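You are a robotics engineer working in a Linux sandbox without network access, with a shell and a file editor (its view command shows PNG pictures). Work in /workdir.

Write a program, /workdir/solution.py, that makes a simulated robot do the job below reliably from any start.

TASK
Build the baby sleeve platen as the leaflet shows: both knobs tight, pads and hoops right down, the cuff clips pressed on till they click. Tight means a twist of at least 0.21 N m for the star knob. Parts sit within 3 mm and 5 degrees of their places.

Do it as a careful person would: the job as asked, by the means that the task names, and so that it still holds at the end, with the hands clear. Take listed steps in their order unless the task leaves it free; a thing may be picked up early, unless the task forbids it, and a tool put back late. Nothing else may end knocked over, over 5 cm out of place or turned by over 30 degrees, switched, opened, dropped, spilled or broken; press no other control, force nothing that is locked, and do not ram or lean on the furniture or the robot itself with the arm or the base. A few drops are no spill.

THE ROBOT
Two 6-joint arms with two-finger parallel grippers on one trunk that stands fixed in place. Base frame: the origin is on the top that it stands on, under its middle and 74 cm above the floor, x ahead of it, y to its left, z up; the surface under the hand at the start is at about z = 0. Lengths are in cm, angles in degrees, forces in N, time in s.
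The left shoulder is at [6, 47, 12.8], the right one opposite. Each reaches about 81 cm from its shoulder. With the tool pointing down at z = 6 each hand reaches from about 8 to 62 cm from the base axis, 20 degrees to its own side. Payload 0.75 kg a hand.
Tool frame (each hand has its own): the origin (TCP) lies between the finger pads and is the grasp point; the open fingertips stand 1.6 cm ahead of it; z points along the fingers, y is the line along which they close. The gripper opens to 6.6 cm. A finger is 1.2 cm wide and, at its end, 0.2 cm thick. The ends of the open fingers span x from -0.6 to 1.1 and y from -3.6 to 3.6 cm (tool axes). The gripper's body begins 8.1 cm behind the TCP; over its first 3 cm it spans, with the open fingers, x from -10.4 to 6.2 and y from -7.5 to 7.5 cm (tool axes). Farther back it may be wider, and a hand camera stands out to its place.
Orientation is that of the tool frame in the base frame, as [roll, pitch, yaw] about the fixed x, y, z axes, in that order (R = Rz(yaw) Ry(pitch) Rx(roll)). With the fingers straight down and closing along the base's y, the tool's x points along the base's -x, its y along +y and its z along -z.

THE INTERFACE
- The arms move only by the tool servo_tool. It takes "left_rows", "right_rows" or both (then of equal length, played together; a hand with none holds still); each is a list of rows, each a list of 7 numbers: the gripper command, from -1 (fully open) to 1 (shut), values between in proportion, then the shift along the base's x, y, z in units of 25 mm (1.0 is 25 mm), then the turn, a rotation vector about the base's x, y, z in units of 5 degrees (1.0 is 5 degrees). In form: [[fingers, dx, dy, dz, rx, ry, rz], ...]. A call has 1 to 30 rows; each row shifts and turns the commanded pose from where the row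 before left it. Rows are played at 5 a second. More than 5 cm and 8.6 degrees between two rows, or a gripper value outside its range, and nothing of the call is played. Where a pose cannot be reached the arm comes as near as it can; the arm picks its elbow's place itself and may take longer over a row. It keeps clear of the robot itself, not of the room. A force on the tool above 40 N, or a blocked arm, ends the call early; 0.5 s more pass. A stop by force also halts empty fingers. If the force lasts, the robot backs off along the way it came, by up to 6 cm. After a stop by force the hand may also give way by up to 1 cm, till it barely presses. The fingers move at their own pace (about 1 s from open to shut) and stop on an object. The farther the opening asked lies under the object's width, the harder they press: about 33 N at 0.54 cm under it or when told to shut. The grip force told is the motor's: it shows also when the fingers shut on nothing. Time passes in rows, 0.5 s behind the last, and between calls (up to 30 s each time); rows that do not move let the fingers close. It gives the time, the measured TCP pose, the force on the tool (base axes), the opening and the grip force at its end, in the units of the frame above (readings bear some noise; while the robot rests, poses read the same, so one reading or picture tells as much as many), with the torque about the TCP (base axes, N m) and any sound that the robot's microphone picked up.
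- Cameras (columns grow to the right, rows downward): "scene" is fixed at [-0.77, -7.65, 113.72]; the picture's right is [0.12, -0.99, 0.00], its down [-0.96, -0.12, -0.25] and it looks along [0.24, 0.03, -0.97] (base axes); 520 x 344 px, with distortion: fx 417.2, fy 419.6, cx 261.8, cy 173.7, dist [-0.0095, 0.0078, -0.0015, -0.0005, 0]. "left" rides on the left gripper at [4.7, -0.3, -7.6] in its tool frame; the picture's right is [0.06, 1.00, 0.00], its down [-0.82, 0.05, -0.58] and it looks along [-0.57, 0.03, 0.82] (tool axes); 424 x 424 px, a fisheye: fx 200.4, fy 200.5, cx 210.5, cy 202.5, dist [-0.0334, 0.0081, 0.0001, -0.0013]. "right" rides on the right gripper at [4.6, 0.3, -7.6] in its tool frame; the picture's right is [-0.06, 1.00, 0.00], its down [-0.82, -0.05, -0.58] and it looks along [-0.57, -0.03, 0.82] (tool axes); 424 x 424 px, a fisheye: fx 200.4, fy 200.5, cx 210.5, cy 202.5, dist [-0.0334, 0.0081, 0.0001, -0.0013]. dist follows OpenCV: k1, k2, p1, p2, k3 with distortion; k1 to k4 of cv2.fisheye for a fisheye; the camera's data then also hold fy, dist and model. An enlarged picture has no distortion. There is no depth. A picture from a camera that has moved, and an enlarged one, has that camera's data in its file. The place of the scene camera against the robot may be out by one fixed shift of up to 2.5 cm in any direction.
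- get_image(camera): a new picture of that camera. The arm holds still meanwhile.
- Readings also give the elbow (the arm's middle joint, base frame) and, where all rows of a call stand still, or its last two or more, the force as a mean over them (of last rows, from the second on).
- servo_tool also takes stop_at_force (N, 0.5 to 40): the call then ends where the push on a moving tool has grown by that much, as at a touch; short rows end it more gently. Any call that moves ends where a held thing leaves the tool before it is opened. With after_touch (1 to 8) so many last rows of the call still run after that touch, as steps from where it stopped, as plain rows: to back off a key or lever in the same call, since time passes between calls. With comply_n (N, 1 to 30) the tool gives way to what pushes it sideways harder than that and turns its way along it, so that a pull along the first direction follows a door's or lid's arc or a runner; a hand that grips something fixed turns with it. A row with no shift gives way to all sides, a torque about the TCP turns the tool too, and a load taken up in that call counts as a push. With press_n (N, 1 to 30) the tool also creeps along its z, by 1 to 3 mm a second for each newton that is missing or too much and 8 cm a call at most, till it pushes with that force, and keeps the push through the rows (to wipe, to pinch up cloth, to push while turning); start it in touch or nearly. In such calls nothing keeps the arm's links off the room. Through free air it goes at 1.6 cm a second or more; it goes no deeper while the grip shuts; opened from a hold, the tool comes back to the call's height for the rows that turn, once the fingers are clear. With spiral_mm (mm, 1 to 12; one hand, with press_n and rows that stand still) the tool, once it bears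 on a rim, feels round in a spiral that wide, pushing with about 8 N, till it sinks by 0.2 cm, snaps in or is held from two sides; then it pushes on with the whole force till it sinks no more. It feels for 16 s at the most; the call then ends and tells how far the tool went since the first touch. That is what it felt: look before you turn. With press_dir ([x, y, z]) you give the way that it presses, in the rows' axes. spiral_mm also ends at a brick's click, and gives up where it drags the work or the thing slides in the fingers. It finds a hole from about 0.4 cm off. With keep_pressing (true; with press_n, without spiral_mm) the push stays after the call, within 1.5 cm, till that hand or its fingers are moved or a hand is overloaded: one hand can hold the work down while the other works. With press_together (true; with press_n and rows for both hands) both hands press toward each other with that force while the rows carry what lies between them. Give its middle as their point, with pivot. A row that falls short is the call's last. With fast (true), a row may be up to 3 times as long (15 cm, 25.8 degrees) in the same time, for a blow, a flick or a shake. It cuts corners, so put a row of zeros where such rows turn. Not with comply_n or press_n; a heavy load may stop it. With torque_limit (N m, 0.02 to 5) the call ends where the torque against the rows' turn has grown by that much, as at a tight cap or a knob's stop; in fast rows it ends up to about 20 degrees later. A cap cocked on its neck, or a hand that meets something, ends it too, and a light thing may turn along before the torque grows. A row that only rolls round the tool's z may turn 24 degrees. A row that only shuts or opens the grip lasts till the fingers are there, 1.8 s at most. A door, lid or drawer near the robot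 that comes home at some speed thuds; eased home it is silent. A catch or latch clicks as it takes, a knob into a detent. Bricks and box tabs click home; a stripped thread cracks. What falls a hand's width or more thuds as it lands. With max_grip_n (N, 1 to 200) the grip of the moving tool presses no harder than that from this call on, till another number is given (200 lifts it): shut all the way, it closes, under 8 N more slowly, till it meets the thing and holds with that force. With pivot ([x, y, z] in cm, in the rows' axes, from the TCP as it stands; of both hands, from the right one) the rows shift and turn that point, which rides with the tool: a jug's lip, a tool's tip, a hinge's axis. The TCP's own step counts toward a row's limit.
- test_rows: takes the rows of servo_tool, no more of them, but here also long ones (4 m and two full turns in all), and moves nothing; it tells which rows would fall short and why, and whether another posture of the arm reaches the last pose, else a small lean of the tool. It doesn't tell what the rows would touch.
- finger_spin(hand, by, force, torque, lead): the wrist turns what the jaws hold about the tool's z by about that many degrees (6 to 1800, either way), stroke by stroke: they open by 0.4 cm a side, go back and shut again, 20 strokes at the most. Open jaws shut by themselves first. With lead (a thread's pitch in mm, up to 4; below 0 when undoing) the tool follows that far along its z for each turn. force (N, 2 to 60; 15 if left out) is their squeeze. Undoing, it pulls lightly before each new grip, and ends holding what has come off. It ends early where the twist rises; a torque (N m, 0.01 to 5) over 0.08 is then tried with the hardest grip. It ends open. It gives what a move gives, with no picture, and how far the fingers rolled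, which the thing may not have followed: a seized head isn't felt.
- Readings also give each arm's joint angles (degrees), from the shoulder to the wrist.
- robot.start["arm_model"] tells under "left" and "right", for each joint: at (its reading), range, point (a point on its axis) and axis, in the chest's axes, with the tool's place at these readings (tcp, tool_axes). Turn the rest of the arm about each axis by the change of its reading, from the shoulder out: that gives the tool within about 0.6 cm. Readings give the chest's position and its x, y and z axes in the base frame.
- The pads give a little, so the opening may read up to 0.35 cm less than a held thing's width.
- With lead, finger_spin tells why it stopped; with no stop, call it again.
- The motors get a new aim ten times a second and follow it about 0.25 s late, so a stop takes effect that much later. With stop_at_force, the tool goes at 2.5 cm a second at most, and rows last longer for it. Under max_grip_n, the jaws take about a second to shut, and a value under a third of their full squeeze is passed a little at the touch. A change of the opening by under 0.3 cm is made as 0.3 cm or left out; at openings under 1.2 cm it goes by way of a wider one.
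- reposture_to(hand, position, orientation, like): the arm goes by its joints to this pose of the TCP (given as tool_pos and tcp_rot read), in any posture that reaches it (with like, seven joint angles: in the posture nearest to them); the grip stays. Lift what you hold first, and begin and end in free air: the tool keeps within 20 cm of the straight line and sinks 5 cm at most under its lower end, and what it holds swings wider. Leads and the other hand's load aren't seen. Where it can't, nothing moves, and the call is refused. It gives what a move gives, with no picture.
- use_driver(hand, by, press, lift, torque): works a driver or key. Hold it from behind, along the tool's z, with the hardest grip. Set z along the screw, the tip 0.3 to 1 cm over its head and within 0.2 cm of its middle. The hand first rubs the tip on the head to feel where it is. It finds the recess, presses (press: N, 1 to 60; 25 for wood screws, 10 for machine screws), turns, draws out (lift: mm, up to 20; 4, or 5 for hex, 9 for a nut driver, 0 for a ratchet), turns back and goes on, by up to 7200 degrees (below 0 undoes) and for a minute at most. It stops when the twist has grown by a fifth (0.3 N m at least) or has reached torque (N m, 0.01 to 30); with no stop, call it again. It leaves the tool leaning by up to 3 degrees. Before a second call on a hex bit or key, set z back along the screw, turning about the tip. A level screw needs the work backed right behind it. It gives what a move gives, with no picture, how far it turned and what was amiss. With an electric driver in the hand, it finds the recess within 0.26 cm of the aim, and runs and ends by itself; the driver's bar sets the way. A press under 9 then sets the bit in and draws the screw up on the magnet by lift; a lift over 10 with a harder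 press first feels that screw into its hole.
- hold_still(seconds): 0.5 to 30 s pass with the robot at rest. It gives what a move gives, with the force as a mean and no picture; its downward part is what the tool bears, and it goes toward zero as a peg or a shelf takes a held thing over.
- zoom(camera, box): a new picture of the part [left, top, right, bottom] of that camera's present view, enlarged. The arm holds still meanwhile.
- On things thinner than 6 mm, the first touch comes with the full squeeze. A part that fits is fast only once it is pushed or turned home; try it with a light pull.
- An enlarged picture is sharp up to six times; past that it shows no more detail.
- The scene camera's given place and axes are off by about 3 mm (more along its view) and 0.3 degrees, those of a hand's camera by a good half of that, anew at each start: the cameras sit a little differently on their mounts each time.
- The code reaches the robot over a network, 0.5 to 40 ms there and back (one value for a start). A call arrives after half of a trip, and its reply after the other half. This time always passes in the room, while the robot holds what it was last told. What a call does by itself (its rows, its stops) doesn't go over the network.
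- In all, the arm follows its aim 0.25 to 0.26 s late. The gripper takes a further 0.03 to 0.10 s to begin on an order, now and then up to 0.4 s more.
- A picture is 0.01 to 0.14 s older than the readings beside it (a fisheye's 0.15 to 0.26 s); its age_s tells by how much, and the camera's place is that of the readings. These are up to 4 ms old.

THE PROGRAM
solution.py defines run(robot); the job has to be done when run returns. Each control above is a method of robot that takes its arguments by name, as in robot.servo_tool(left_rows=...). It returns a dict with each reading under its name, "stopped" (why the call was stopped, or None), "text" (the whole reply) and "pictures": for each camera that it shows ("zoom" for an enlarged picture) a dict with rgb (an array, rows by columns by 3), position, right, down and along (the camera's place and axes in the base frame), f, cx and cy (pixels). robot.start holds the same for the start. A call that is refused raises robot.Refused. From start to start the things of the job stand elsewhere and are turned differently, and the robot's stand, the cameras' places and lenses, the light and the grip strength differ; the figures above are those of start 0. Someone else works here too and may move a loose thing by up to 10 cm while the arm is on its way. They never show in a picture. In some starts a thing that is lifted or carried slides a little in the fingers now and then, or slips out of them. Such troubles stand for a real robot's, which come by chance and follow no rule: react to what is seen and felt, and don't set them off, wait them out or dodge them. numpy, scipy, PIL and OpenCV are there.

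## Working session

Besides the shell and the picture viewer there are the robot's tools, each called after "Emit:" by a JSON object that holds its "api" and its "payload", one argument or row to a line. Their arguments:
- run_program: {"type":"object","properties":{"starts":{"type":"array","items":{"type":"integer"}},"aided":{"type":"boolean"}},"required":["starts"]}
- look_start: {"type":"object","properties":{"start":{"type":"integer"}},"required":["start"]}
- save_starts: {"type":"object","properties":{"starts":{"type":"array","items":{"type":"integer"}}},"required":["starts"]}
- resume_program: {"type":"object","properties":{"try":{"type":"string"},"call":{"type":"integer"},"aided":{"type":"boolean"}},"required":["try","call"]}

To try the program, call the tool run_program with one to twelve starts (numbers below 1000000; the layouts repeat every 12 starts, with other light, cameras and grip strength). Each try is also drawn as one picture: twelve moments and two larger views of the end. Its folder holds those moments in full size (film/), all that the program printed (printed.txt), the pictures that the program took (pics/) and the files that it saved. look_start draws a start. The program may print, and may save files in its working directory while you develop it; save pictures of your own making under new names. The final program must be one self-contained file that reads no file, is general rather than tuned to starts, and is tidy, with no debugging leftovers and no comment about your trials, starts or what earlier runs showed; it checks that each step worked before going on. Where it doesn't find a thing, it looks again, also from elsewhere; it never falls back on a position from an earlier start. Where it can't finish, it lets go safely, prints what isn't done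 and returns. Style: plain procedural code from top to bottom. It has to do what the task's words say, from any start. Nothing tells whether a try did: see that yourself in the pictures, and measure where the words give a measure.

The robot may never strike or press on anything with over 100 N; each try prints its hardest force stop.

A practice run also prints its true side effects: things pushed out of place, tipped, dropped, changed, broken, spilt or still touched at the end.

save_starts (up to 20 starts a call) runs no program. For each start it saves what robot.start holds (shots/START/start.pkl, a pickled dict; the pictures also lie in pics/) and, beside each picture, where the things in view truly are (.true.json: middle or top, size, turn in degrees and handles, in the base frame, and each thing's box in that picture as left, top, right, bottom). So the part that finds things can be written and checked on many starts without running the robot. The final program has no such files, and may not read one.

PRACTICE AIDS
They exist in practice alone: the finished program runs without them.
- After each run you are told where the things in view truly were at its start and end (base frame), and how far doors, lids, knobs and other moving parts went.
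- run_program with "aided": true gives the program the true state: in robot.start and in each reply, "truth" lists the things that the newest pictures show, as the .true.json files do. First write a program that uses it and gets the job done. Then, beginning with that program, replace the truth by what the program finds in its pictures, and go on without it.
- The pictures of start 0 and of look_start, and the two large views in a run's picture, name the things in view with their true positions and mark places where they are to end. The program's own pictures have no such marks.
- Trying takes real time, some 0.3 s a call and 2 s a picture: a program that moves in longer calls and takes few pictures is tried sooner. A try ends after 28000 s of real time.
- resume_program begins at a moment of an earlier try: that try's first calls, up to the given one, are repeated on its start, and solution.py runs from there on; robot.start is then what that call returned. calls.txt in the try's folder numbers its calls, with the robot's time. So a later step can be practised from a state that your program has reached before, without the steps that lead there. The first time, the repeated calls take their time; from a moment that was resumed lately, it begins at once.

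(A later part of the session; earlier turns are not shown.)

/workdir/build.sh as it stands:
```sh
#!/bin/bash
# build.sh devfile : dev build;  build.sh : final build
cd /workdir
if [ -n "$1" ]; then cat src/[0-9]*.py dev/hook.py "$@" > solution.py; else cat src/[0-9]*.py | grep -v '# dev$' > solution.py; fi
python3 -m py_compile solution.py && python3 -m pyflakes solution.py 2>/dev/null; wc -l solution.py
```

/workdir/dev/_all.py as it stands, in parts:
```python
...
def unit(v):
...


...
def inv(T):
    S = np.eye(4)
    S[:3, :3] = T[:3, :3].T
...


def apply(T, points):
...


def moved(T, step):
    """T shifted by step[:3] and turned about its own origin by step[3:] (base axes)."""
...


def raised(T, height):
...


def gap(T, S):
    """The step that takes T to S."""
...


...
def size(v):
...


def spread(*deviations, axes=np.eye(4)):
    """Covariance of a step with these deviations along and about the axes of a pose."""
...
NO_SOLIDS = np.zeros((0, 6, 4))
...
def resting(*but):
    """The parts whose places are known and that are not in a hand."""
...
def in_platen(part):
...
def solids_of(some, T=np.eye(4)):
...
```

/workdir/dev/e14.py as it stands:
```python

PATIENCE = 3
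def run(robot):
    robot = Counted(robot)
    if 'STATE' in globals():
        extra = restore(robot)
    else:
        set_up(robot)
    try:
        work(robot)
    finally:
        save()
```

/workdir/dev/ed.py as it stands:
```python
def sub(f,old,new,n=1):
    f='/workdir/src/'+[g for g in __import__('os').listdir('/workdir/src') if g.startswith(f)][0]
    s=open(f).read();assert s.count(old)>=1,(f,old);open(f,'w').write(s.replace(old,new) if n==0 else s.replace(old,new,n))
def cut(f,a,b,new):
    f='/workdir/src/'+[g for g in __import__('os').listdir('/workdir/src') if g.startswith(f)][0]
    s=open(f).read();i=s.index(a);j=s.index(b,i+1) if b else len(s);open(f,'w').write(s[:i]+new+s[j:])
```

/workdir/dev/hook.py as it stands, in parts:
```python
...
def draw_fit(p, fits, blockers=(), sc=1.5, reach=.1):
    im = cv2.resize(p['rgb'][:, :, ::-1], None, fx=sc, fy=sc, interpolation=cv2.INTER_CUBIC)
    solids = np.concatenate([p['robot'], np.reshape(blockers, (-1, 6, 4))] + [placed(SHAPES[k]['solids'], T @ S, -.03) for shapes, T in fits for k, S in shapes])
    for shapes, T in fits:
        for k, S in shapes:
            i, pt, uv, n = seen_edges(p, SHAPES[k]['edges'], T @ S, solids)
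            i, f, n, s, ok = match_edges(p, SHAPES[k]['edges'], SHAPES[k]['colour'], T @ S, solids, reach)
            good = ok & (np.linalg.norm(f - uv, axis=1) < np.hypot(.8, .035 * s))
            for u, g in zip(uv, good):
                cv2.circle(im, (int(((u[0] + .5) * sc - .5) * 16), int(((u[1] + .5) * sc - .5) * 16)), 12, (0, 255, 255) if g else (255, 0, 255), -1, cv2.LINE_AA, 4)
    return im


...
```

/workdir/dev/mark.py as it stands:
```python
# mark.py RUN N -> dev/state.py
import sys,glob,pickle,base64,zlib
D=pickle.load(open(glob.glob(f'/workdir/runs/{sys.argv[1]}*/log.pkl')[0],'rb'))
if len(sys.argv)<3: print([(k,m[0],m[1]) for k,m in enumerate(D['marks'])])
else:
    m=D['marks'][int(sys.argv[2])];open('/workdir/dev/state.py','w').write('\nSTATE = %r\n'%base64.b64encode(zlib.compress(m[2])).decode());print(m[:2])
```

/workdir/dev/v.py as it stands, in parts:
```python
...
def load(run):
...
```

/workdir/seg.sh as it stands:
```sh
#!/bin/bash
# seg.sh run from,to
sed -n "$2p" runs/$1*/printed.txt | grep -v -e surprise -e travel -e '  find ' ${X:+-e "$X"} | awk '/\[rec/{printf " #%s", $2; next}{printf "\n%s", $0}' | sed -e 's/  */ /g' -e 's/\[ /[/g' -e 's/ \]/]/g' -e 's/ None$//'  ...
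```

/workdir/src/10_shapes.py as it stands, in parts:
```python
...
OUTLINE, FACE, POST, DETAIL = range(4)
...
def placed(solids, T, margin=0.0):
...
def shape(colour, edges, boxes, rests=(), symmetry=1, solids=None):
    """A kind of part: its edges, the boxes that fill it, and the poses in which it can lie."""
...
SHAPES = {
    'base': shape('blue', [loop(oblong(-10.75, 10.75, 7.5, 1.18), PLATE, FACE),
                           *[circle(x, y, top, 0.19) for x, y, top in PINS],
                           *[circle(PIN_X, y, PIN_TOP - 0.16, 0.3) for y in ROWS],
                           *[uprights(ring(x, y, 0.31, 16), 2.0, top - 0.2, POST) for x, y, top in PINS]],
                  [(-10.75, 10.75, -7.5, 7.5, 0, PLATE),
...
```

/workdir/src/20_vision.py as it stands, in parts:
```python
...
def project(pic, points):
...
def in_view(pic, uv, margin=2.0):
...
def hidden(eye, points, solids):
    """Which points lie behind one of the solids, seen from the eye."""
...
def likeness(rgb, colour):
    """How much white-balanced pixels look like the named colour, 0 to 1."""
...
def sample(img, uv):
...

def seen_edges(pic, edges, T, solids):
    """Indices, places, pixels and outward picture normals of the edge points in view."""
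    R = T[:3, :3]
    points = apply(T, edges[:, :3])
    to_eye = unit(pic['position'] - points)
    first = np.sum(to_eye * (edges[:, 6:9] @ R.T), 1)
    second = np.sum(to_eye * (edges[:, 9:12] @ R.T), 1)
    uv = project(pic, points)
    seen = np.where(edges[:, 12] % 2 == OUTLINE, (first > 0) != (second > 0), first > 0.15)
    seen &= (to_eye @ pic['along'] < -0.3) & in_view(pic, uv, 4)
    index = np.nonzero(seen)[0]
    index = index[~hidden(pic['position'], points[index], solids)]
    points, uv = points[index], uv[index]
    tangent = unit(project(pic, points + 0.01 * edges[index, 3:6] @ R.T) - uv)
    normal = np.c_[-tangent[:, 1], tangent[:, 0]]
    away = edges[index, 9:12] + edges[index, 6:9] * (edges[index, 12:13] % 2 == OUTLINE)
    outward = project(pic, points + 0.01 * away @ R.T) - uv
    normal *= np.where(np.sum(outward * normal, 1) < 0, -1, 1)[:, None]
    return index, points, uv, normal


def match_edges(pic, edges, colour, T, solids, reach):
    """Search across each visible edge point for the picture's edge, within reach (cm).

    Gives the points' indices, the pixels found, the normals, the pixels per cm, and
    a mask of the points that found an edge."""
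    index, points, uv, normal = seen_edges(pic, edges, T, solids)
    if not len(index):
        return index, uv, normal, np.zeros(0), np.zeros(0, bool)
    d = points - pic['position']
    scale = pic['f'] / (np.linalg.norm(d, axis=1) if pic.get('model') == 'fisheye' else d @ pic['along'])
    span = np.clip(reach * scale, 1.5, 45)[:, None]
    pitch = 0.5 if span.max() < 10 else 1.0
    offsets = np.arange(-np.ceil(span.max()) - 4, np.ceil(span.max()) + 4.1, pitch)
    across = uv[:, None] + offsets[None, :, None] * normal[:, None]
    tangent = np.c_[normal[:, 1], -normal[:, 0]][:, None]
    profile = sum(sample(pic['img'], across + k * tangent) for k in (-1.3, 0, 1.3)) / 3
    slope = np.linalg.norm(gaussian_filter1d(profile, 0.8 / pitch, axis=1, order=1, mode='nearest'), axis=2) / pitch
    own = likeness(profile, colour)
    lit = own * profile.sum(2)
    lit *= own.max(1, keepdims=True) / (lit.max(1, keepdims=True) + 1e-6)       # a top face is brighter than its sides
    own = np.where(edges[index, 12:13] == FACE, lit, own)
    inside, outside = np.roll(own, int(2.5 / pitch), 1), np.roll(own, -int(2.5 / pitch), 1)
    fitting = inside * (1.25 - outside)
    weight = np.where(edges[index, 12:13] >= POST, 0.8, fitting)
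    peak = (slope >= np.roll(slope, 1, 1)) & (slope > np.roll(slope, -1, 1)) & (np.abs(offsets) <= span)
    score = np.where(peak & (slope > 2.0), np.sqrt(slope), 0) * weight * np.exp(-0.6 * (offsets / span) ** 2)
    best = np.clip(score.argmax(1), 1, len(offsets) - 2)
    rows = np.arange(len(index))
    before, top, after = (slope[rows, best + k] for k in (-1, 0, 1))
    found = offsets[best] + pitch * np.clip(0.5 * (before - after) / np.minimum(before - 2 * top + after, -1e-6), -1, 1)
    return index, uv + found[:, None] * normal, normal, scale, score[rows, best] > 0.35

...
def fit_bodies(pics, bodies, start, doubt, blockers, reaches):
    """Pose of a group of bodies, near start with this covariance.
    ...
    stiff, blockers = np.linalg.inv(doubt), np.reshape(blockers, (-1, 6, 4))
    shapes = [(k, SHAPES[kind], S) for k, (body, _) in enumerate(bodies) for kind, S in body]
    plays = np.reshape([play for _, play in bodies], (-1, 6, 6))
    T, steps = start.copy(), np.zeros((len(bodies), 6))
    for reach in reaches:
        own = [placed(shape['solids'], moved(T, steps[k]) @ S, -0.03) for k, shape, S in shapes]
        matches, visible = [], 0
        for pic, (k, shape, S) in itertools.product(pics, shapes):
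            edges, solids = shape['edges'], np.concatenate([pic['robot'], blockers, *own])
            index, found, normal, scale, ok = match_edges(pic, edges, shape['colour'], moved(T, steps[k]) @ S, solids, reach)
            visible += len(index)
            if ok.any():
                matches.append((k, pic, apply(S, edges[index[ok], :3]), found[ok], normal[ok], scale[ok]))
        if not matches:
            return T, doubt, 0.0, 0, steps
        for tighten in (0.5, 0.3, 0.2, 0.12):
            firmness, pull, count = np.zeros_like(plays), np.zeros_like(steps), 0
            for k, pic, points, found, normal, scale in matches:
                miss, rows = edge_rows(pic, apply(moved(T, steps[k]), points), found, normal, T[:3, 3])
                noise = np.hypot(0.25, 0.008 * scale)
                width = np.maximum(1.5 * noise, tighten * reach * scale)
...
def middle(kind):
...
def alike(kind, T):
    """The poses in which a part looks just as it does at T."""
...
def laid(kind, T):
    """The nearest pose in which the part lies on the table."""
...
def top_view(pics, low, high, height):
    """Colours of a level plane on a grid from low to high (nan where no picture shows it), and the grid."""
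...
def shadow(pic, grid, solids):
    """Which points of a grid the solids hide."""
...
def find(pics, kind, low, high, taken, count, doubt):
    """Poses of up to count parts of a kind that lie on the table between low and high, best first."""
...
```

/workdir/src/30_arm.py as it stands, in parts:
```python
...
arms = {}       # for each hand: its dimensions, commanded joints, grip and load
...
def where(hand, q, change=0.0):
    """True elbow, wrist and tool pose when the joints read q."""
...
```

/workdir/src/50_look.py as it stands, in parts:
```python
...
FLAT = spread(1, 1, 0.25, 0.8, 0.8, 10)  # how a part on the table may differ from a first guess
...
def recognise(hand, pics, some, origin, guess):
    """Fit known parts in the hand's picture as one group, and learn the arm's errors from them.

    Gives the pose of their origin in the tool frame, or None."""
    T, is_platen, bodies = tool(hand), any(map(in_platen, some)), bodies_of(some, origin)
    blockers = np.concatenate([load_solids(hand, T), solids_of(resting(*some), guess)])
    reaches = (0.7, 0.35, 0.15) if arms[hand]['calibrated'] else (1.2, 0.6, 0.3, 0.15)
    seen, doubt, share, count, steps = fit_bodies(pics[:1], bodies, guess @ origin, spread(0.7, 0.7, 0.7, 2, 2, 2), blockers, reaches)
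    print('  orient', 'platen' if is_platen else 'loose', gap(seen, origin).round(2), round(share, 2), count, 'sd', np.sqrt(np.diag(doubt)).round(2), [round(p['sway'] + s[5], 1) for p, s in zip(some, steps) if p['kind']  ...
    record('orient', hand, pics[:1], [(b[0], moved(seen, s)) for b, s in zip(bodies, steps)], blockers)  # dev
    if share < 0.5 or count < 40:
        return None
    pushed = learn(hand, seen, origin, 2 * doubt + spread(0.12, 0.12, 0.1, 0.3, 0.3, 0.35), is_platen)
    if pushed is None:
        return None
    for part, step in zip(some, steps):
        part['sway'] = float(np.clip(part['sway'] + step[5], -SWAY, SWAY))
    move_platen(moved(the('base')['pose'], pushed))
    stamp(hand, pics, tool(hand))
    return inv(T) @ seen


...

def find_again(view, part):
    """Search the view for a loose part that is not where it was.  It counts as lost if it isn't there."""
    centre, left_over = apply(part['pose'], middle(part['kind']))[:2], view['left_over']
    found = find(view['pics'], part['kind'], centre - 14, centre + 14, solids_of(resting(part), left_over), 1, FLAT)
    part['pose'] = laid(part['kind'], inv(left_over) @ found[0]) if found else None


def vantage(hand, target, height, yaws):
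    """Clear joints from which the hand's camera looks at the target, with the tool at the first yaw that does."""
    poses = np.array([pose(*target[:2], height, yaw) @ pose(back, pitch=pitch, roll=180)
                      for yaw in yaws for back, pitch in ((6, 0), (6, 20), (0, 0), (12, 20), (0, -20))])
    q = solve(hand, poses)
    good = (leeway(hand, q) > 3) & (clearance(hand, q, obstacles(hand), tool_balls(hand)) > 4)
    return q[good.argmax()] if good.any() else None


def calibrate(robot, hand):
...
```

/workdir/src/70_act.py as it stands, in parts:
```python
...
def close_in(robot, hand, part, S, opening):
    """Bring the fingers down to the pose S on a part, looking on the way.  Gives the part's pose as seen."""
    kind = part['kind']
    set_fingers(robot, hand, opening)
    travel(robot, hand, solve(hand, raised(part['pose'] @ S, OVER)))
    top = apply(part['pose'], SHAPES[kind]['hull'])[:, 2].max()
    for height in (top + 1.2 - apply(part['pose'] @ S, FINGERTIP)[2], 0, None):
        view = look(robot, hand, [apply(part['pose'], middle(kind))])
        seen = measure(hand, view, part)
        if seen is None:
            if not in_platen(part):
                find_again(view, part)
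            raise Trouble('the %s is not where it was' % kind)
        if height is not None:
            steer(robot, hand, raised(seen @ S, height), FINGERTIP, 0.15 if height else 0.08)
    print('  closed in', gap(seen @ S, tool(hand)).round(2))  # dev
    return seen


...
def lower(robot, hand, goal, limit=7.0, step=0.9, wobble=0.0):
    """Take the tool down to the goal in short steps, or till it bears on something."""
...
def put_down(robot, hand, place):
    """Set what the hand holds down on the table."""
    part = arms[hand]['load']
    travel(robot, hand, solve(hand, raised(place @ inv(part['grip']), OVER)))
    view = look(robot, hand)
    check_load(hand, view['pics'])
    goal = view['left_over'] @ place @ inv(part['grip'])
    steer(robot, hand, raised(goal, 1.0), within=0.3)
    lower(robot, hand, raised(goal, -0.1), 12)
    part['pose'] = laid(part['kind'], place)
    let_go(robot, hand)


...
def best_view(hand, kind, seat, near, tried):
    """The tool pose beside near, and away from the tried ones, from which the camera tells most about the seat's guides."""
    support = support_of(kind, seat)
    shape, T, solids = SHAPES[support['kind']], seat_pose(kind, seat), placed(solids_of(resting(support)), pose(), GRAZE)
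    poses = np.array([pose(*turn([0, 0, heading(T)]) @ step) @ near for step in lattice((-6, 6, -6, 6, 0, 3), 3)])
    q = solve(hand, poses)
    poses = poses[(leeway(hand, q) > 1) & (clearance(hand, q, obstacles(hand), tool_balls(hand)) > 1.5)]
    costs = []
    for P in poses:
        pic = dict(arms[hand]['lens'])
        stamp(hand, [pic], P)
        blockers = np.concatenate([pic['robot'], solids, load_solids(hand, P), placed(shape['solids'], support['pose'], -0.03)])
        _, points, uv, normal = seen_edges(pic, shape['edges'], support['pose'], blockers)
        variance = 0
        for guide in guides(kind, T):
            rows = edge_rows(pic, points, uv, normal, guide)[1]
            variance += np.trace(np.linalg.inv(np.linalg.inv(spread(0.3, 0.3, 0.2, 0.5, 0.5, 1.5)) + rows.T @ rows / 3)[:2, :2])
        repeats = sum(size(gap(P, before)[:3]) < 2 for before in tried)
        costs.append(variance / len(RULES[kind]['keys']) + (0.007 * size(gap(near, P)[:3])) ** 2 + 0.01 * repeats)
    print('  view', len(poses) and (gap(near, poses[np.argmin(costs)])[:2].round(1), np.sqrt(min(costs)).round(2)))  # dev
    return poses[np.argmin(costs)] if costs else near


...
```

Emit:
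{"api": "resume_program", "payload": {
  "try": "032_start1",
  "call": 1263,
  "aided": true
}}

```text
start 1: the program ran to its end; ended at 1473 s after 73 calls; force stops 0; side effects: bp bed1 is still touched; picture: runs/034_start1/film.png
truly, at the start (base frame, cm): platen base middle [20.4, 7.0, 3.2], turned 40.0 degrees; bed riser middle [30.4, 33.6, 1.5], turned -103.0 degrees; sleeve bed middle [11.1, 29.4, 0.8], turned 175.0 degrees; bed pad middle [39.2, 15.0, 0.5], turned -90.0 degrees; small hoop middle [43.1, 33.4, 0.7], turned -129.0 degrees; bed riser middle [28.2, -17.7, 1.5], turned -66.0 degrees; sleeve bed middle [11.4, -26.4, 0.8], turned 122.0 degrees; bed pad middle [37.0, -3.4, 0.5], turned -91.0 degrees; small hoop middle [41.3, -23.0, 0.7], turned 93.0 degrees; bridge bar middle [45.5, 0.8, 0.5], turned 163.0 degrees; cuff clip middle [21.4, 50.2, 0.8], turned 50.0 degrees; star knob middle [42.4, 47.5, 1.2], turned -125.0 degrees; cuff clip middle [28.1, -34.9, 0.8], turned 79.0 degrees; leaflet middle [63.1, 10.3, 13.3], turned -90.0 degrees
truly, at the end (base frame, cm): platen base middle [20.2, 7.4, 3.2], turned 42.0 degrees; bed riser middle [17.5, 10.9, 2.5], turned 42.0 degrees; sleeve bed middle [20.7, 1.9, 4.8], turned 41.0 degrees; bed pad middle [17.4, -1.1, 5.7], turned -139.0 degrees; small hoop middle [11.6, 5.5, 5.4], turned 43.0 degrees; bed riser middle [23.3, 4.2, 2.5], turned 42.0 degrees; sleeve bed middle [14.8, 8.4, 5.1], turned 43.0 degrees; bed pad middle [11.5, 5.5, 6.0], turned -137.0 degrees; small hoop middle [17.4, -1.0, 5.1], turned -138.0 degrees; bridge bar middle [26.3, 13.0, 4.9], turned -138.0 degrees; cuff clip middle [28.8, 36.0, 1.4], turned -149.0 degrees; star knob middle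 [23.4, 16.3, 6.6], turned 56.0 degrees; cuff clip middle [28.1, -34.9, 0.8], turned 79.0 degrees; star knob middle [29.4, 9.5, 6.6], turned -119.0 degrees; leaflet middle [63.1, 10.3, 13.3], turned -90.0 degrees
.02  0.16 -0.13  0.01] 0.76 114
    [rec 9 t=1440 cpu=22]
    steered [ 0.1  -0.02  0.09] [ 0. -0.  0.]
  orient platen [ 0.09 -0.03  0.    0.02  0.05  0.07] 0.2 2 sd [0.36 0.67 0.7  2.   1.98 1.95] [np.float64(-1.0), np.float64(-1.3)]
    [rec 10 t=1443 cpu=22]
  orient loose [-0.04  0.1   0.3  -0.99 -0.56  0.98] 0.84 63 sd [0.04 0.06 0.02 0.61 0.55 1.  ] []
    [rec 11 t=1443 cpu=22]
    surprise 8.2
  measure clip [ 0.    0.01  0.    0.53 -0.05 -1.09] 0.81 121
    [rec 12 t=1443 cpu=22]
    steered [0.01 0.06 0.05] [ 0.2 -0.4 -0.1]
  orient platen [ 0.21 -0.07  0.45 -0.07  0.81  0.16] 0.57 4 sd [0.36 0.67 0.34 1.99 1.75 1.94] [np.float64(-1.0), np.float64(-1.3)]
    [rec 13 t=1446 cpu=22]
  orient loose [-0.17  0.1   0.16 -0.67 -0.38 -0.31] 0.9 76 sd [0.04 0.04 0.02 0.42 0.37 0.79] []
    [rec 14 t=1446 cpu=22]
    surprise 5.6
  measure clip [ 0.01 -0.    0.    0.14 -0.05 -0.11] 0.93 157
    [rec 15 t=1446 cpu=22]
  closed in [-0.11  0.07  0.06  0.9  -0.24 -1.44]
  width 5.14 32.6
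  load clip [ 0.01 -0.01  0.05 -0.35  0.25  0.3 ] 0.93 130 
    [rec 16 t=1451 cpu=22]
  MARK 3 clip held call 1318
  travel left [-56. -17. 144.  40.  61.  64.] ways 1 room 3.6 2.5
  orient platen [0. 0. 0. 0. 0. 0.] 0.0 0 sd [0.7 0.7 0.7 2.  2.  2. ] [np.float64(-1.0), np.float64(-1.3)]
    [rec 17 t=1456 cpu=23]
  orient loose [0. 0. 0. 0. 0. 0.] 0.0 0 sd [0.7 0.7 0.7 2.  2.  2. ] []
    [rec 18 t=1456 cpu=23]
  load clip [-0.    0.    0.06 -0.13  0.21  0.12] 0.87 61 
    [rec 19 t=1456 cpu=23]
    steered [ 0.01 -0.01 -0.13] [ 0.5  0.2 -0.2]
    lower [ 0.07 -0.04  0.15  0.02 -0.5   0.17] [-2.3, -0.3, 7.8] None
    lower [ 0.12 -0.04  0.14  0.08 -0.56 -0.14] [-3.4, -0.8, 11.5] None
    lower [ 0.19 -0.01  0.15  0.3  -0.77 -0.08] [-2.9, 0.6, 12.1] None
  MARK 4 clip call 1328
  plan clip [ 2.4  2.8 50.  50. ]
PLAN clip left 0 True [4.6 4.5 4.4] 2.4
  travel left [-25. -16. 129.  -6.  67. 122.] ways 1 room 4.9 2.5
  orient platen [ 0.34 -0.79  0.12 -1.2  -1.56 -0.74] 0.66 151 sd [0.42 0.45 0.35 1.16 1.3  0.79] [np.float64(-1.0), np.float64(-1.3)]
    [rec 20 t=1473 cpu=23]
    surprise 10.4
  orient loose [-0.61 -0.03  0.11 -0.36  0.89  0.52] 0.44 37 sd [0.11 0.06 0.46 1.72 1.48 1.09] []
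    [rec 21 t=1473 cpu=23]
  measure clip [ 0.74 -0.08 -0.09  0.03  0.37  0.57] 0.47 79
    [rec 22 t=1473 cpu=23]
  find clip [27.1 36.9  1.2] 31 0.77 130 1.0
  find clip [28.4 34.8  1.3] 31 0.27 46 1.0
  find clip [25.9 39.1  1.3] 30 0.24 41 1.0
Trying again: the clip is not where it was
```

```bash
cd /workdir && cat > brief.sh <<'E'
#!/bin/bash
# brief.sh run [from,to] : condensed log
sed -n "${2:-1,\$}p" runs/$1*/printed.txt | grep -e PLAN -e Trying -e state -e TRUE -e entered -e "closed in" -e SLIP -e Error -e Traceback -e 'Not done' ${A:+-e "$A"} ${B:+-e "$B"} ${C:+-e "$C"} | sed -e 's/np.float64//g' -e 's/  */ /g' -e 's/\[ /[/g' -e 's/ \]/]/g' -e 's/"[a-z]* joints allow[^"]*"//' -e 's/ sd \[[^]]*\]//' -e 's/(the readings[^]]*//' | cut -c1-${W:-130}
E
chmod +x brief.sh; A=press B=lower C=width ./brief.sh 034
```

```text
PLAN clip left 23 False [27. 36. 0.] 13.4
Trying again: the clip is not where it was
PLAN clip left 21 False [27. 36. 0.] 14.6
Trying again: the clip is not where it was
PLAN clip left 11 False [27. 36. 0.] 16.0
 closed in [-0.11 0.07 0.06 0.9 -0.24 -1.44]
 width 5.14 32.6
 lower [0.07 -0.04 0.15 0.02 -0.5 0.17] [-2.3, -0.3, 7.8] None
 lower [0.12 -0.04 0.14 0.08 -0.56 -0.14] [-3.4, -0.8, 11.5] None
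 lower [0.19 -0.01 0.15 0.3 -0.77 -0.08] [-2.9, 0.6, 12.1] None
PLAN clip left 0 True [4.6 4.5 4.4] 2.4
Trying again: the clip is not where it was
```

```bash
cd /workdir && W=130 X="orient platen" ./seg.sh 034 1,32; python3 dev/v.py 034 s1.0 c4 2 5 22 15
```

```text
 MARK 0 clip call 1263
 plan clip [50. 50. 50. 50.]
PLAN clip left 23 False [27. 36. 0.] 13.4 #0
 orient loose [-0.09 -0.03 0.21 0.4 -0.14 -0.25] 0.51 35 sd [0.08 0.06 0.25 1.9 1.95 0.71] [] #1
 measure clip [0.18 0.01 -0.18 -0.14 0.09 -0.04] 0.42 58 #2
Trying again: the clip is not where it was
 MARK 1 clip call 1272 #3
 plan clip [50. 50. 50. 50.]
PLAN clip left 21 False [27. 36. 0.] 14.6 #4
 orient loose [0.16 -0.23 0.42 0.15 -0.02 -0.23] 0.48 36 sd [0.08 0.05 0.28 1.86 1.88 0.79] [] #5
 measure clip [0.16 0.07 -0.18 -0.29 0.21 0.] 0.4 60 #6
```

View /workdir/m.png

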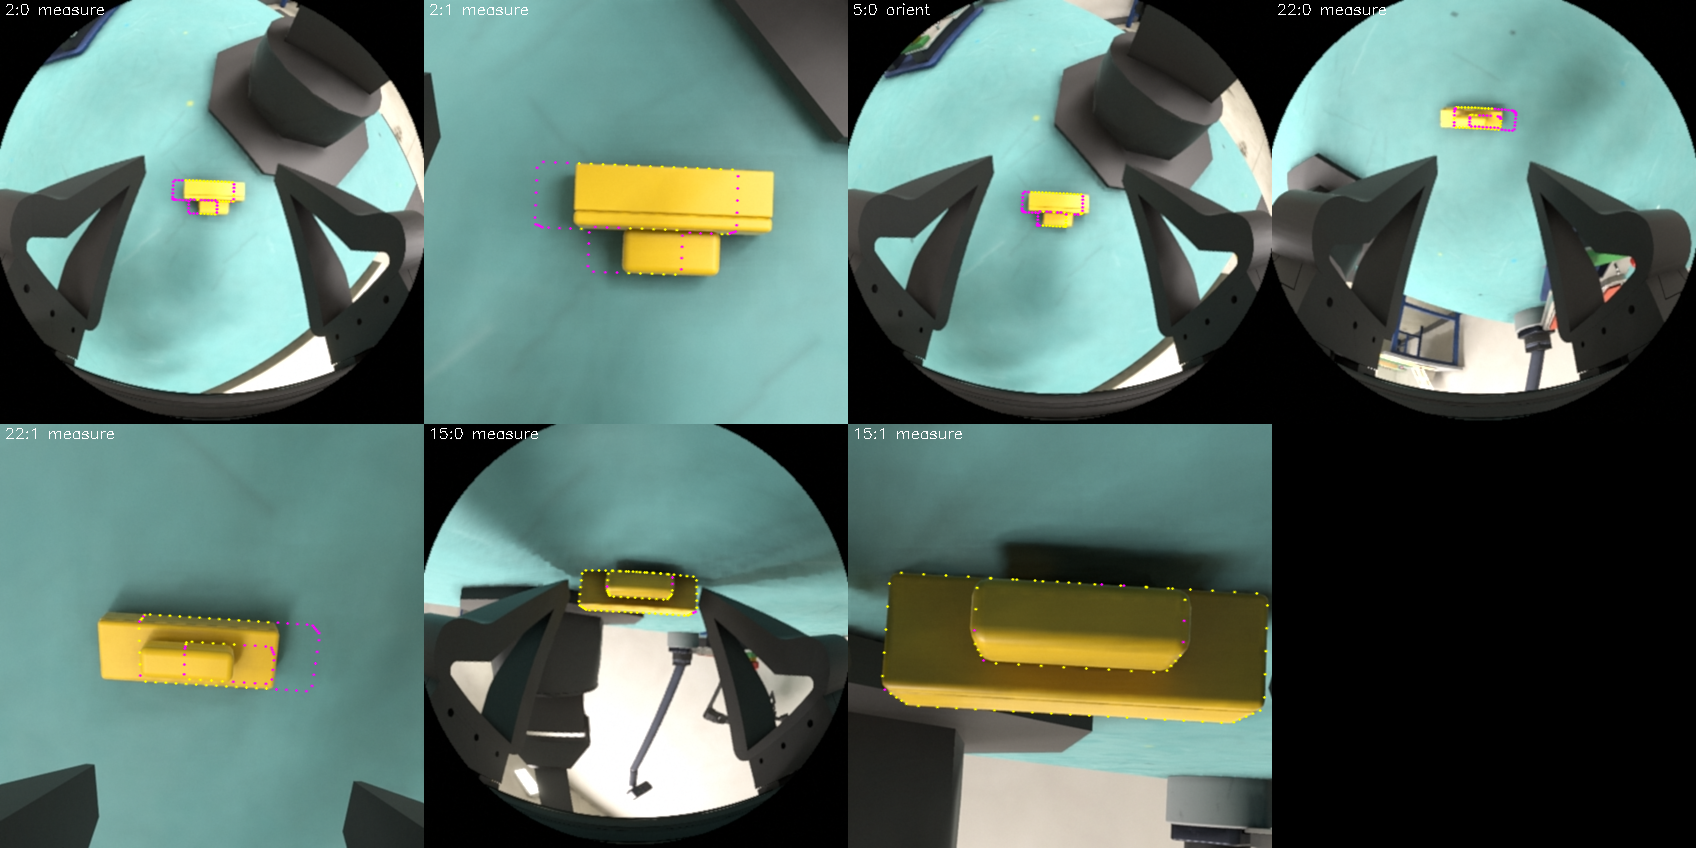

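```bash
cd /workdir && cat > dev/t5.py <<'E'
import sys; sys.argv=['']; exec(open('/workdir/dev/v.py').read().split("if __name__")[0])
D=load('034'); print(gains)
for n in (2,6,22):
    e=D['log'][n]; pics=e['pics']; T=e['fits'][0][1]; c=apply(T,middle('clip'))[:2]
    for p in pics:
        uv=project(p,apply(T,[(0,-.5,.8),(0,.5,.8),(0,0,2.2)])); v=sample(p['img'],uv[None])[0]; print(v.round(),likeness(v,'yellow').round(2),sample(p['rgb'],uv[None])[0].tolist())
    view,points=top_view(pics,c-6,c+6,.8); view=np.nan_to_num(view)
    print(n,'teal',np.percentile(likeness(view,'teal'),[10,50,90]),view[3,3], 'unknown',shadow(pics[0],points,pics[0]['robot']).mean())
    print(len(find(pics,'clip',c-14,c+14,NO_SOLIDS,1,FLAT)))
E
python3 dev/t5.py; grep -n "find clip" runs/034*/printed.txt | head
```

```text
{'scene': array([0.98, 1.  , 0.99]), 'left': array([0.91, 1.  , 1.03]), 'right': array([0.91, 1.  , 1.06])}
[[232. 247.  90.]
 [232. 246.  91.]
 [232. 237.  78.]] [1. 1. 1.] [[255, 247, 87], [255, 246, 89], [255, 237, 76]]
[[228. 207.  54.]
 [222. 199.  49.]
 [214. 190.  43.]] [1. 1. 1.] [[250, 207, 52], [243, 199, 47], [235, 190, 42]]
2 teal [0. 1. 1.] [ 78.17 128.   127.89] unknown 0.135
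  find clip [19.3 51.4  0.6] -126 0.64 89 1.0
  find clip [20.  48.8  0.8] -8 0.14 21 1.0
  find clip [16.8 51.6  0.8] 67 0.19 26 0.9
0
[[232. 229.  67.]
 [232. 238.  84.]
 [232. 212.  63.]] [1. 1. 1.] [[254, 229, 65], [255, 238, 82], [255, 212, 61]]
[[200. 177.  45.]
 [201. 178.  49.]
 [194. 170.  37.]] [1. 1. 1.] [[220, 177, 44], [220, 178, 47], [213, 170, 36]]
6 teal [0. 1. 1.] [ 75.46 123.41 122.86] unknown 0.12
  find clip [19.3 51.4  0.4] -106 0.68 104 1.0
  find clip [20.5 49.2  0.8] 160 0.12 19 1.0
  find clip [17.7 52.7  0.7] -119 0.31 43 1.0
1
[[216. 190.  69.]
 [199. 184.  54.]
 [230. 229.  80.]] [1. 1. 1.] [[237, 190, 67], [218, 184, 52], [253, 229, 77]]
[[173. 153.  52.]
 [141. 129.  30.]
 [207. 182.  44.]] [1. 1. 1.] [[190, 153, 51], [155, 129, 29], [227, 182, 42]]
22 teal [1. 1. 1.] [130.23 199.87 199.29] unknown 0.0075
  find clip [27.1 36.9  1.2] 31 0.77 130 1.0
  find clip [28.4 34.8  1.3] 31 0.28 47 1.0
  find clip [25.9 39.1  1.3] 31 0.24 41 1.0
1
12:  find clip [19.3 51.4  0.6] -126 0.64 89 1.0
13:  find clip [20.2 49.7  1.4] 17 0.16 27 1.0
14:  find clip [17.4 53.   0.8] 66 0.31 42 1.0
19:  find clip [19.8 50.7  0.7] 117 0.94 342 1.0
20:  find clip [20.9 48.7  1.4] 11 0.25 105 1.0
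21:  find clip [17.9 51.7  1.4] 76 0.37 145 1.0
32:  find clip [19.3 51.4  0.4] -107 0.68 104 1.0
33:  find clip [20.5 49.4  1.4] 38 0.13 22 1.0
34:  find clip [17.7 52.7  0.8] 33 0.28 39 1.0
90:  find clip [27.1 36.9  1.2] 31 0.77 130 1.0
```

```bash
cd /workdir && python3 - <<'E'
exec(open('dev/ed.py').read())
cut('20','def seen_edges(','def match_edges(','''def seen_edges(pic, shape, T, solids):
    """Indices, places, pixels and outward picture normals of a shape's edge points that are in view."""
    edges, R, eye = shape['edges'], T[:3, :3], pic['position']
    points = apply(T, edges[:, :3])
    to_eye = unit(eye - points)
    first = np.sum(to_eye * (edges[:, 6:9] @ R.T), 1)
    second = np.sum(to_eye * (edges[:, 9:12] @ R.T), 1)
    away = (edges[:, 9:12] + edges[:, 6:9] * (edges[:, 12:13] % 2 == OUTLINE)) @ R.T
    uv = project(pic, points)
    seen = np.where(edges[:, 12] % 2 == OUTLINE, (first > 0) != (second > 0), first > 0.15)
    seen &= (to_eye @ pic['along'] < -0.3) & in_view(pic, uv, 4)
    outline = seen & (edges[:, 12] == OUTLINE)
    seen[outline] = ~hidden(eye, (points + 0.1 * away - 6 * to_eye)[outline], placed(shape['solids'], T))
    index = np.nonzero(seen)[0]
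    index = index[~hidden(eye, points[index], solids)]
    points, uv = points[index], uv[index]
    tangent = unit(project(pic, points + 0.01 * edges[index, 3:6] @ R.T) - uv)
    normal = np.c_[-tangent[:, 1], tangent[:, 0]]
    outward = project(pic, points + 0.01 * away[index]) - uv
    normal *= np.where(np.sum(outward * normal, 1) < 0, -1, 1)[:, None]
    return index, points, uv, normal


''')
sub('20','def match_edges(pic, edges, colour, T, solids, reach):','def match_edges(pic, shape, T, solids, reach):')
sub('20','    index, points, uv, normal = seen_edges(pic, edges, T, solids)\n','    index, points, uv, normal = seen_edges(pic, shape, T, solids)\n')
sub('20',"own = likeness(profile, colour)","own, sorts = likeness(profile, shape['colour']), shape['edges'][index, 12:13]")
sub('20',"np.where(edges[index, 12:13] == FACE","np.where(sorts == FACE")
sub('20',"np.where(edges[index, 12:13] >= POST","np.where(sorts >= POST")
sub('20','''            edges, solids = shape['edges'], np.concatenate([pic['robot'], blockers, *own])
            index, found, normal, scale, ok = match_edges(pic, edges, shape['colour'], moved(T, steps[k]) @ S, solids, reach)''','''            solids = np.concatenate([pic['robot'], blockers, *own])
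            index, found, normal, scale, ok = match_edges(pic, shape, moved(T, steps[k]) @ S, solids, reach)''')
sub('20',"apply(S, edges[index[ok], :3])","apply(S, shape['edges'][index[ok], :3])")
sub('70',"seen_edges(pic, shape['edges'], support","seen_edges(pic, shape, support")
s=open('dev/hook.py').read().replace("seen_edges(p, SHAPES[k]['edges'],","seen_edges(p, SHAPES[k],").replace("match_edges(p, SHAPES[k]['edges'], SHAPES[k]['colour'],","match_edges(p, SHAPES[k],");open('dev/hook.py','w').write(s)
sub('50','''    reaches = (0.7, 0.35, 0.15) if arms[hand]['calibrated'] else (1.2, 0.6, 0.3, 0.15)
    seen, doubt, share, count, steps = fit_bodies(pics[:1], bodies, guess @ origin, spread(0.7, 0.7, 0.7, 2, 2, 2), blockers, reaches)
''','''    fits = [fit_bodies(pics[:1], bodies, guess @ origin, spread(0.7, 0.7, 0.7, 2, 2, 2), blockers, reaches)
            for reaches in ((0.7, 0.35, 0.15), (1.6, 1.2, 0.6, 0.3, 0.15))]
    seen, doubt, share, count, steps = fits[fits[1][3] > 1.1 * fits[0][3]]
''')
cut('50','def find_again(','def vantage(','''def find_again(view, part):
    """Search the view for a loose part that is not where it was.  It counts as lost if it isn't there.

    Gives its pose in the view if it lies much as it did."""
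    kind, left_over, before = part['kind'], view['left_over'], part['pose']
    centre = apply(before, middle(kind))[:2]
    found = find(view['pics'], kind, centre - 14, centre + 14, solids_of(resting(part), left_over), 1, FLAT)
    part['pose'] = laid(kind, inv(left_over) @ found[0]) if found else None
    for T in alike(kind, part['pose']) if found else ():
        if size(gap(before, T)[:3]) < 2.5 and size(gap(before, T)[3:]) < 12:
            part['pose'] = T
            return left_over @ T
    return None


''')
sub('70','''        if seen is None:
            if not in_platen(part):
                find_again(view, part)
            raise Trouble''','''        if seen is None and not in_platen(part):
            seen = find_again(view, part)
        if seen is None:
            raise Trouble''')
sub('70',"lower(robot, hand, raised(goal, -0.1), 12)","lower(robot, hand, raised(goal, -0.6), 8, 0.4)")
E
python3 dev/t5.py | grep find; python3 dev/mark.py 034 4;  ./build.sh dev/state.py dev/e14.py
```

```text
  find clip [18.9 50.9  1. ] 49 0.69 74 1.0
  find clip [20.3 49.5  1.4] 15 0.15 16 1.0
  find clip [17.2 52.   1.4] 91 0.23 23 0.9
  find clip [18.9 50.9  1. ] 50 0.69 74 1.0
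  find clip [20.4 49.4  0.8] -171 0.12 15 1.0
  find clip [17.4 52.2  1.2] 49 0.36 36 1.0
  find clip [27.1 36.9  1.2] 31 0.87 94 1.0
  find clip [28.6 34.5  1.3] 31 0.33 36 1.0
  find clip [25.9 39.   1.3] 31 0.32 35 1.0
('clip', 1328)
2266 solution.py
```

Emit:
{"api": "resume_program", "payload": {
  "try": "034_start1",
  "call": 1328,
  "aided": true
}}

```text
start 1: the program ran to its end; ended at 1836 s after 294 calls; force stops 0; side effects: bp bed1 is still touched; picture: runs/035_start1/film.png
truly, at the start (base frame, cm): platen base middle [20.4, 7.0, 3.2], turned 40.0 degrees; bed riser middle [30.4, 33.6, 1.5], turned -103.0 degrees; sleeve bed middle [11.1, 29.4, 0.8], turned 175.0 degrees; bed pad middle [39.2, 15.0, 0.5], turned -90.0 degrees; small hoop middle [43.1, 33.4, 0.7], turned -129.0 degrees; bed riser middle [28.2, -17.7, 1.5], turned -66.0 degrees; sleeve bed middle [11.4, -26.4, 0.8], turned 122.0 degrees; bed pad middle [37.0, -3.4, 0.5], turned -91.0 degrees; small hoop middle [41.3, -23.0, 0.7], turned 93.0 degrees; bridge bar middle [45.5, 0.8, 0.5], turned 163.0 degrees; cuff clip middle [21.4, 50.2, 0.8], turned 50.0 degrees; star knob middle [42.4, 47.5, 1.2], turned -125.0 degrees; cuff clip middle [28.1, -34.9, 0.8], turned 79.0 degrees; leaflet middle [63.1, 10.3, 13.3], turned -90.0 degrees
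truly, at the end (base frame, cm): platen base middle [20.2, 7.4, 3.2], turned 42.0 degrees; bed riser middle [17.5, 10.9, 2.5], turned 42.0 degrees; sleeve bed middle [20.7, 1.9, 4.8], turned 42.0 degrees; bed pad middle [17.4, -1.1, 5.7], turned -138.0 degrees; small hoop middle [11.6, 5.5, 5.4], turned 43.0 degrees; bed riser middle [23.3, 4.2, 2.5], turned 42.0 degrees; sleeve bed middle [14.8, 8.4, 5.1], turned 43.0 degrees; bed pad middle [11.6, 5.5, 6.0], turned -137.0 degrees; small hoop middle [17.5, -1.0, 5.1], turned -138.0 degrees; bridge bar middle [26.3, 13.0, 4.9], turned -138.0 degrees; cuff clip middle [20.6, 13.8, 5.9], turned 42.0 degrees; star knob middle [23.4, 16.3, 6.6], turned 56.0 degrees; cuff clip middle [26.6, 7.2, 5.8], turned 42.0 degrees; star knob middle [29.4, 9.6, 6.6], turned -119.0 degrees; leaflet middle [63.1, 10.3, 13.3], turned -90.0 degrees
]
    [rec 129 t=1812 cpu=24]
    surprise 1.1
  orient loose [0. 0. 0. 0. 0. 0.] 0.0 0 sd [0.7 0.7 0.7 2.  2.  2. ] []
    [rec 130 t=1812 cpu=24]
  measure clip [ 0.01  0.02 -0.11 -0.59  0.1  -0.35] 0.96 54
    [rec 131 t=1812 cpu=24]
  closed in [-0.01  0.02 -0.01  1.12 -0.3   0.71]
  width 2.47 33.1
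    press [24.76  8.26  7.71]   NOW ["left joints allow a turn about the tool's z of: [280.0, -70.0]"] ([1.8, -3.0, 8.9], [0.18, 0.01, -0.01], 2.47)
    press [24.76  8.26  7.69]   NOW ["left joints allow a turn about the tool's z of: [280.0, -70.0]"] ([2.6, -4.0, 14.8], [0.11, 0.0, 0.02], 2.47)
    press [24.74  8.27  7.69]   NOW ["left joints allow a turn about the tool's z of: [280.0, -70.0]"] ([2.2, -6.1, 23.7], [0.26, 0.26, -0.02], 2.47)
    press [24.74  8.27  7.69]   NOW ["left joints allow a turn about the tool's z of: [280.0, -70.0]"] ([2.0, -6.5, 23.4], [0.33, 0.23, -0.07], 2.47)
    press [24.74  8.28  7.71]   NOW ["left joints allow a turn about the tool's z of: [280.0, -70.0]"] ([2.8, -3.1, 1.5], [0.38, 0.23, -0.07], 2.5)
  travel left [ -59.   27.   71.   -6.   81. -104.] ways 1 room 3.4 2.5
  orient platen [ 0.03  0.03 -0.03  0.19 -0.03  0.03] 0.68 621 sd [0.02 0.02 0.03 0.18 0.18 0.09] [np.float64(-0.1), np.float64(-0.2)]
    [rec 132 t=1832 cpu=24]
    surprise 0.2
  orient loose [0. 0. 0. 0. 0. 0.] 0.0 0 sd [0.7 0.7 0.7 2.  2.  2. ] []
    [rec 133 t=1832 cpu=24]
    [rec 134 t=1832 cpu=25]
  support 13 [ 0.   -0.    0.04 -0.17 -0.07 -0.03] 0.67 784 [0.   0.01 0.01 0.13 0.12 0.06]
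    [rec 135 t=1832 cpu=25]
  support 1 [-0.    0.   -0.01 -0.   -0.05  0.13] 0.92 127 [0.01 0.01 0.03 0.23 0.19 0.09]
  travel left [ -62.    8.   99.   -6.   72. -107.] ways 1 room 3.4 2.5
  orient platen [-0.08 -0.07  0.06 -0.48 -0.32  0.01] 0.7 660 sd [0.02 0.02 0.02 0.19 0.2  0.09] [np.float64(-0.0), np.float64(-0.9)]
    [rec 136 t=1836 cpu=25]
    surprise 2.3
  orient loose [0. 0. 0. 0. 0. 0.] 0.0 0 sd [0.7 0.7 0.7 2.  2.  2. ] []
    [rec 137 t=1836 cpu=25]
    [rec 138 t=1836 cpu=25]
  support 13 [-0.03  0.03  0.08  0.26  0.04  0.13] 0.65 709 [0.01 0.01 0.02 0.14 0.15 0.07]
    [rec 139 t=1836 cpu=25]
  support 1 [ 0.    0.02  0.01 -0.07  0.01  0.14] 0.95 113 [0.01 0.01 0.03 0.21 0.23 0.12]
  measure clip [ 0.04 -0.02 -0.03 -0.47  0.16  0.5 ] 0.86 150
    [rec 140 t=1836 cpu=25]
  state [[0.02, -0.02, -0.04], [0.05, -0.01, -0.01]] [-0.5  0.2  0.5]
   TRUE cuff clip [20.6, 13.8, 5.9] 42.0 1 [4.5, 7.3]
   TRUE cuff clip [26.6, 7.2, 5.8] 42.0 0 [4.4, 7.2]
```

```bash
cd /workdir; A=press B=lower C=width ./brief.sh 035
```

```text
PLAN clip left 0 True [4.6 4.5 4.4] 2.4
 closed in [-0.09 0.06 -0.02 -0.59 -0.46 0.31]
 width 2.47 33.3
 entered [-0.02 -0.01 -0.36] [-0.5, 0.8, 0.1]
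 lower [0.05 -0.06 0.12 -0.09 0.02 -0.11] [0.9, -0.7, 0.2] None
 lower [0. 0.01 -0.1 -0.19 -0.18 -0.05] [0.7, 0.6, 1.0] None
 state [[-0.05, -0.03, 0.27], [-0.06, -0.03, 0.25]] [0.2 -0.2 -0.1]
 press [19.06 14.37 8.01] NOW [] ([2.2, -2.1, 5.6], [0.0, -0.03, 0.0], 2.47)
 press [19.04 14.35 7.96] NOW [] ([-0.4, -1.0, 14.4], [-0.02, 0.02, 0.0], 2.47)
 press [19.05 14.31 7.89] NOW [, 'heard: snap'] ([0.3, -2.9, 19.6], [-0.06, 0.02, 0.03], 2.47)
 press [19.05 14.3 7.89] NOW [] ([0.2, -1.6, 21.9], [-0.01, 0.0, 0.04], 2.47)
 press [19.04 14.3 7.9] NOW [] ([0.5, -0.9, -0.6], [0.05, 0.03, -0.03], 2.47)
 state [[0.03, -0.01, 0.06], [-0.03, -0.0, -0.04]] [1.5 0.7 -0.8]
 TRUE cuff clip [20.6, 13.8, 5.9] 42.0 1 [4.5, 7.3]
PLAN clip left ('fasten', 0) None [0. 0. 0.] 1.4
 closed in [-0.01 -0.03 0.01 0.46 -1.07 0.17]
 width 2.47 32.7
 press [19.09 14.36 7.75] NOW [] ([0.1, -4.5, 7.0], [0.07, 0.27, -0.06], 2.47)
 press [19.09 14.36 7.74] NOW [] ([0.5, -5.5, 13.7], [0.18, 0.26, -0.04], 2.47)
 press [19.06 14.36 7.72] NOW [] ([1.1, -6.8, 20.7], [0.35, 0.59, -0.01], 2.5)
 press [19.05 14.36 7.72] NOW [] ([1.8, -7.9, 20.5], [0.29, 0.62, 0.01], 2.5)
 press [19.06 14.37 7.74] NOW [] ([0.3, -4.1, 0.3], [0.15, 0.34, 0.0], 2.5)
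 state [[0.03, -0.0, 0.03], [-0.03, -0.0, -0.01]] [0.7 0.7 -1.1]
 TRUE cuff clip [20.6, 13.8, 5.9] 42.0 1 [4.5, 7.3]
PLAN clip left ('fasten', 0) None [0. 0. 0.] 1.4
 closed in [0.01 -0.1 0.01 0.09 -0.7 0.32]
 width 2.47 33.0
 press [19.13 14.38 7.73] NOW [] ([-0.9, -0.3, 11.6], [0.08, 0.14, 0.02], 2.47)
 press [19.12 14.39 7.72] NOW [] ([1.5, -3.1, 16.6], [0.07, 0.35, -0.06], 2.47)
 press [19.11 14.39 7.71] NOW [] ([0.0, -3.5, 22.8], [0.12, 0.47, -0.06], 2.47)
 press [19.11 14.39 7.71] NOW [] ([0.8, -3.3, 24.6], [0.19, 0.42, -0.05], 2.47)
 press [19.11 14.4 7.74] NOW [] ([0.5, -0.8, 6.0], [0.32, 0.36, -0.07], 2.47)
 state [[0.02, -0.0, 0.06], [-0.03, 0.0, -0.03]] [1.5 0.9 -0.8]
 TRUE cuff clip [20.6, 13.8, 5.9] 42.0 1 [4.5, 7.3]
PLAN clip right 11 False [33. 0. 0.] 16.4
 closed in [0.02 0. -0.13 -1.23 0.73 0.05]
 width 5.14 33.2
 load clip [-0.09 -0.04 0.25 0.24 14.59 0.04] 0.67 31 SLIPPED
 lower [0.1 -0. 1.28 0.1 -0.26 -0.01] [-0.3, 0.1, 0.5] None
 lower [0.04 -0.08 0.89 -0.09 -0.15 -0.15] [-0.5, 0.2, 0.1] None
 lower [0.04 -0.08 0.71 -0.14 -0.07 -0.21] [-1.7, -2.2, 3.8] None
 lower [0.08 -0.01 0.69 0.25 0.05 -0.56] [-1.1, -1.5, 9.2] None
PLAN clip left 0 True [4.6 -4.5 4.4] 4.0
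 closed in [0.01 0.1 -0.07 0.52 0.3 0.33]
 width 2.47 33.5
 entered [-0.05 0.09 -0.3] [0.4, -0.5, 1.3]
 lower [0. -0. 0.02 -0.08 -0.08 -0.19] [0.1, -0.1, -0.4] None
 state [[-0.06, 0.02, 0.4], [-0.07, 0.02, 0.39]] [0.1 -0.3 -0.2]
 press [24.74 8.37 7.81] NOW [] ([0.1, -1.5, 5.0], [0.03, -0.02, 0.01], 2.47)
 press [24.74 8.34 7.69] NOW [, 'heard: snap'] ([1.1, -4.1, 15.6], [0.02, 0.1, 0.05], 2.47)
 press [24.74 8.33 7.68] NOW [] ([-0.3, -3.4, 21.1], [-0.02, -0.01, -0.02], 2.47)
 press [24.74 8.32 7.67] NOW [] ([-0.1, -3.0, 22.0], [0.02, 0.05, -0.01], 2.47)
 press [24.74 8.33 7.69] NOW [] ([0.0, -2.2, 1.0], [0.05, -0.06, 0.01], 2.47)
 state [[0.03, -0.03, -0.07], [0.06, -0.02, 0.04]] [-1.8 -0.6 0.5]
 TRUE cuff clip [20.6, 13.8, 5.9] 42.0 1 [4.5, 7.3]
 TRUE cuff clip [26.6, 7.1, 5.8] 41.0 0 [4.4, 7.2]
PLAN clip left ('fasten', 0) None [0. 0. 0.] 1.7
 closed in [0.02 -0. -0. 1.21 -0.55 0.59]
 width 2.47 33.1
 press [24.79 8.32 7.7] NOW [] ([-1.0, 1.4, 9.2], [-0.06, -0.03, -0.06], 2.47)
 press [24.78 8.32 7.69] NOW [] ([0.2, -0.5, 16.3], [-0.09, -0.04, 0.0], 2.47)
 press [24.79 8.32 7.64] NOW [] ([0.1, -2.2, 24.5], [-0.09, 0.08, 0.0], 2.47)
 press [24.79 8.32 7.65] NOW [] ([0.4, -1.2, 24.2], [-0.1, 0.04, -0.02], 2.47)
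 press [24.81 8.32 7.66] NOW [] ([0.0, -0.9, 2.7], [0.0, 0.0, -0.01], 2.47)
 state [[0.02, -0.02, -0.03], [0.02, -0.02, 0.01]] [-0.6 0.7 0.]
 TRUE cuff clip [20.6, 13.8, 5.9] 42.0 1 [4.5, 7.3]
 TRUE cuff clip [26.6, 7.2, 5.8] 41.0 0 [4.4, 7.2]
PLAN clip left ('fasten', 0) None [0. 0. 0.] 1.7
 closed in [-0.01 0.02 -0.01 1.12 -0.3 0.71]
 width 2.47 33.1
 press [24.76 8.26 7.71] NOW [] ([1.8, -3.0, 8.9], [0.18, 0.01, -0.01], 2.47)
 press [24.76 8.26 7.69] NOW [] ([2.6, -4.0, 14.8], [0.11, 0.0, 0.02], 2.47)
 press [24.74 8.27 7.69] NOW [] ([2.2, -6.1, 23.7], [0.26, 0.26, -0.02], 2.47)
 press [24.74 8.27 7.69] NOW [] ([2.0, -6.5, 23.4], [0.33, 0.23, -0.07], 2.47)
 press [24.74 8.28 7.71] NOW [] ([2.8, -3.1, 1.5], [0.38, 0.23, -0.07], 2.5)
 state [[0.02, -0.02, -0.04], [0.05, -0.01, -0.01]] [-0.5 0.2 0.5]
 TRUE cuff clip [20.6, 13.8, 5.9] 42.0 1 [4.5, 7.3]
 TRUE cuff clip [26.6, 7.2, 5.8] 42.0 0 [4.4, 7.2]
```

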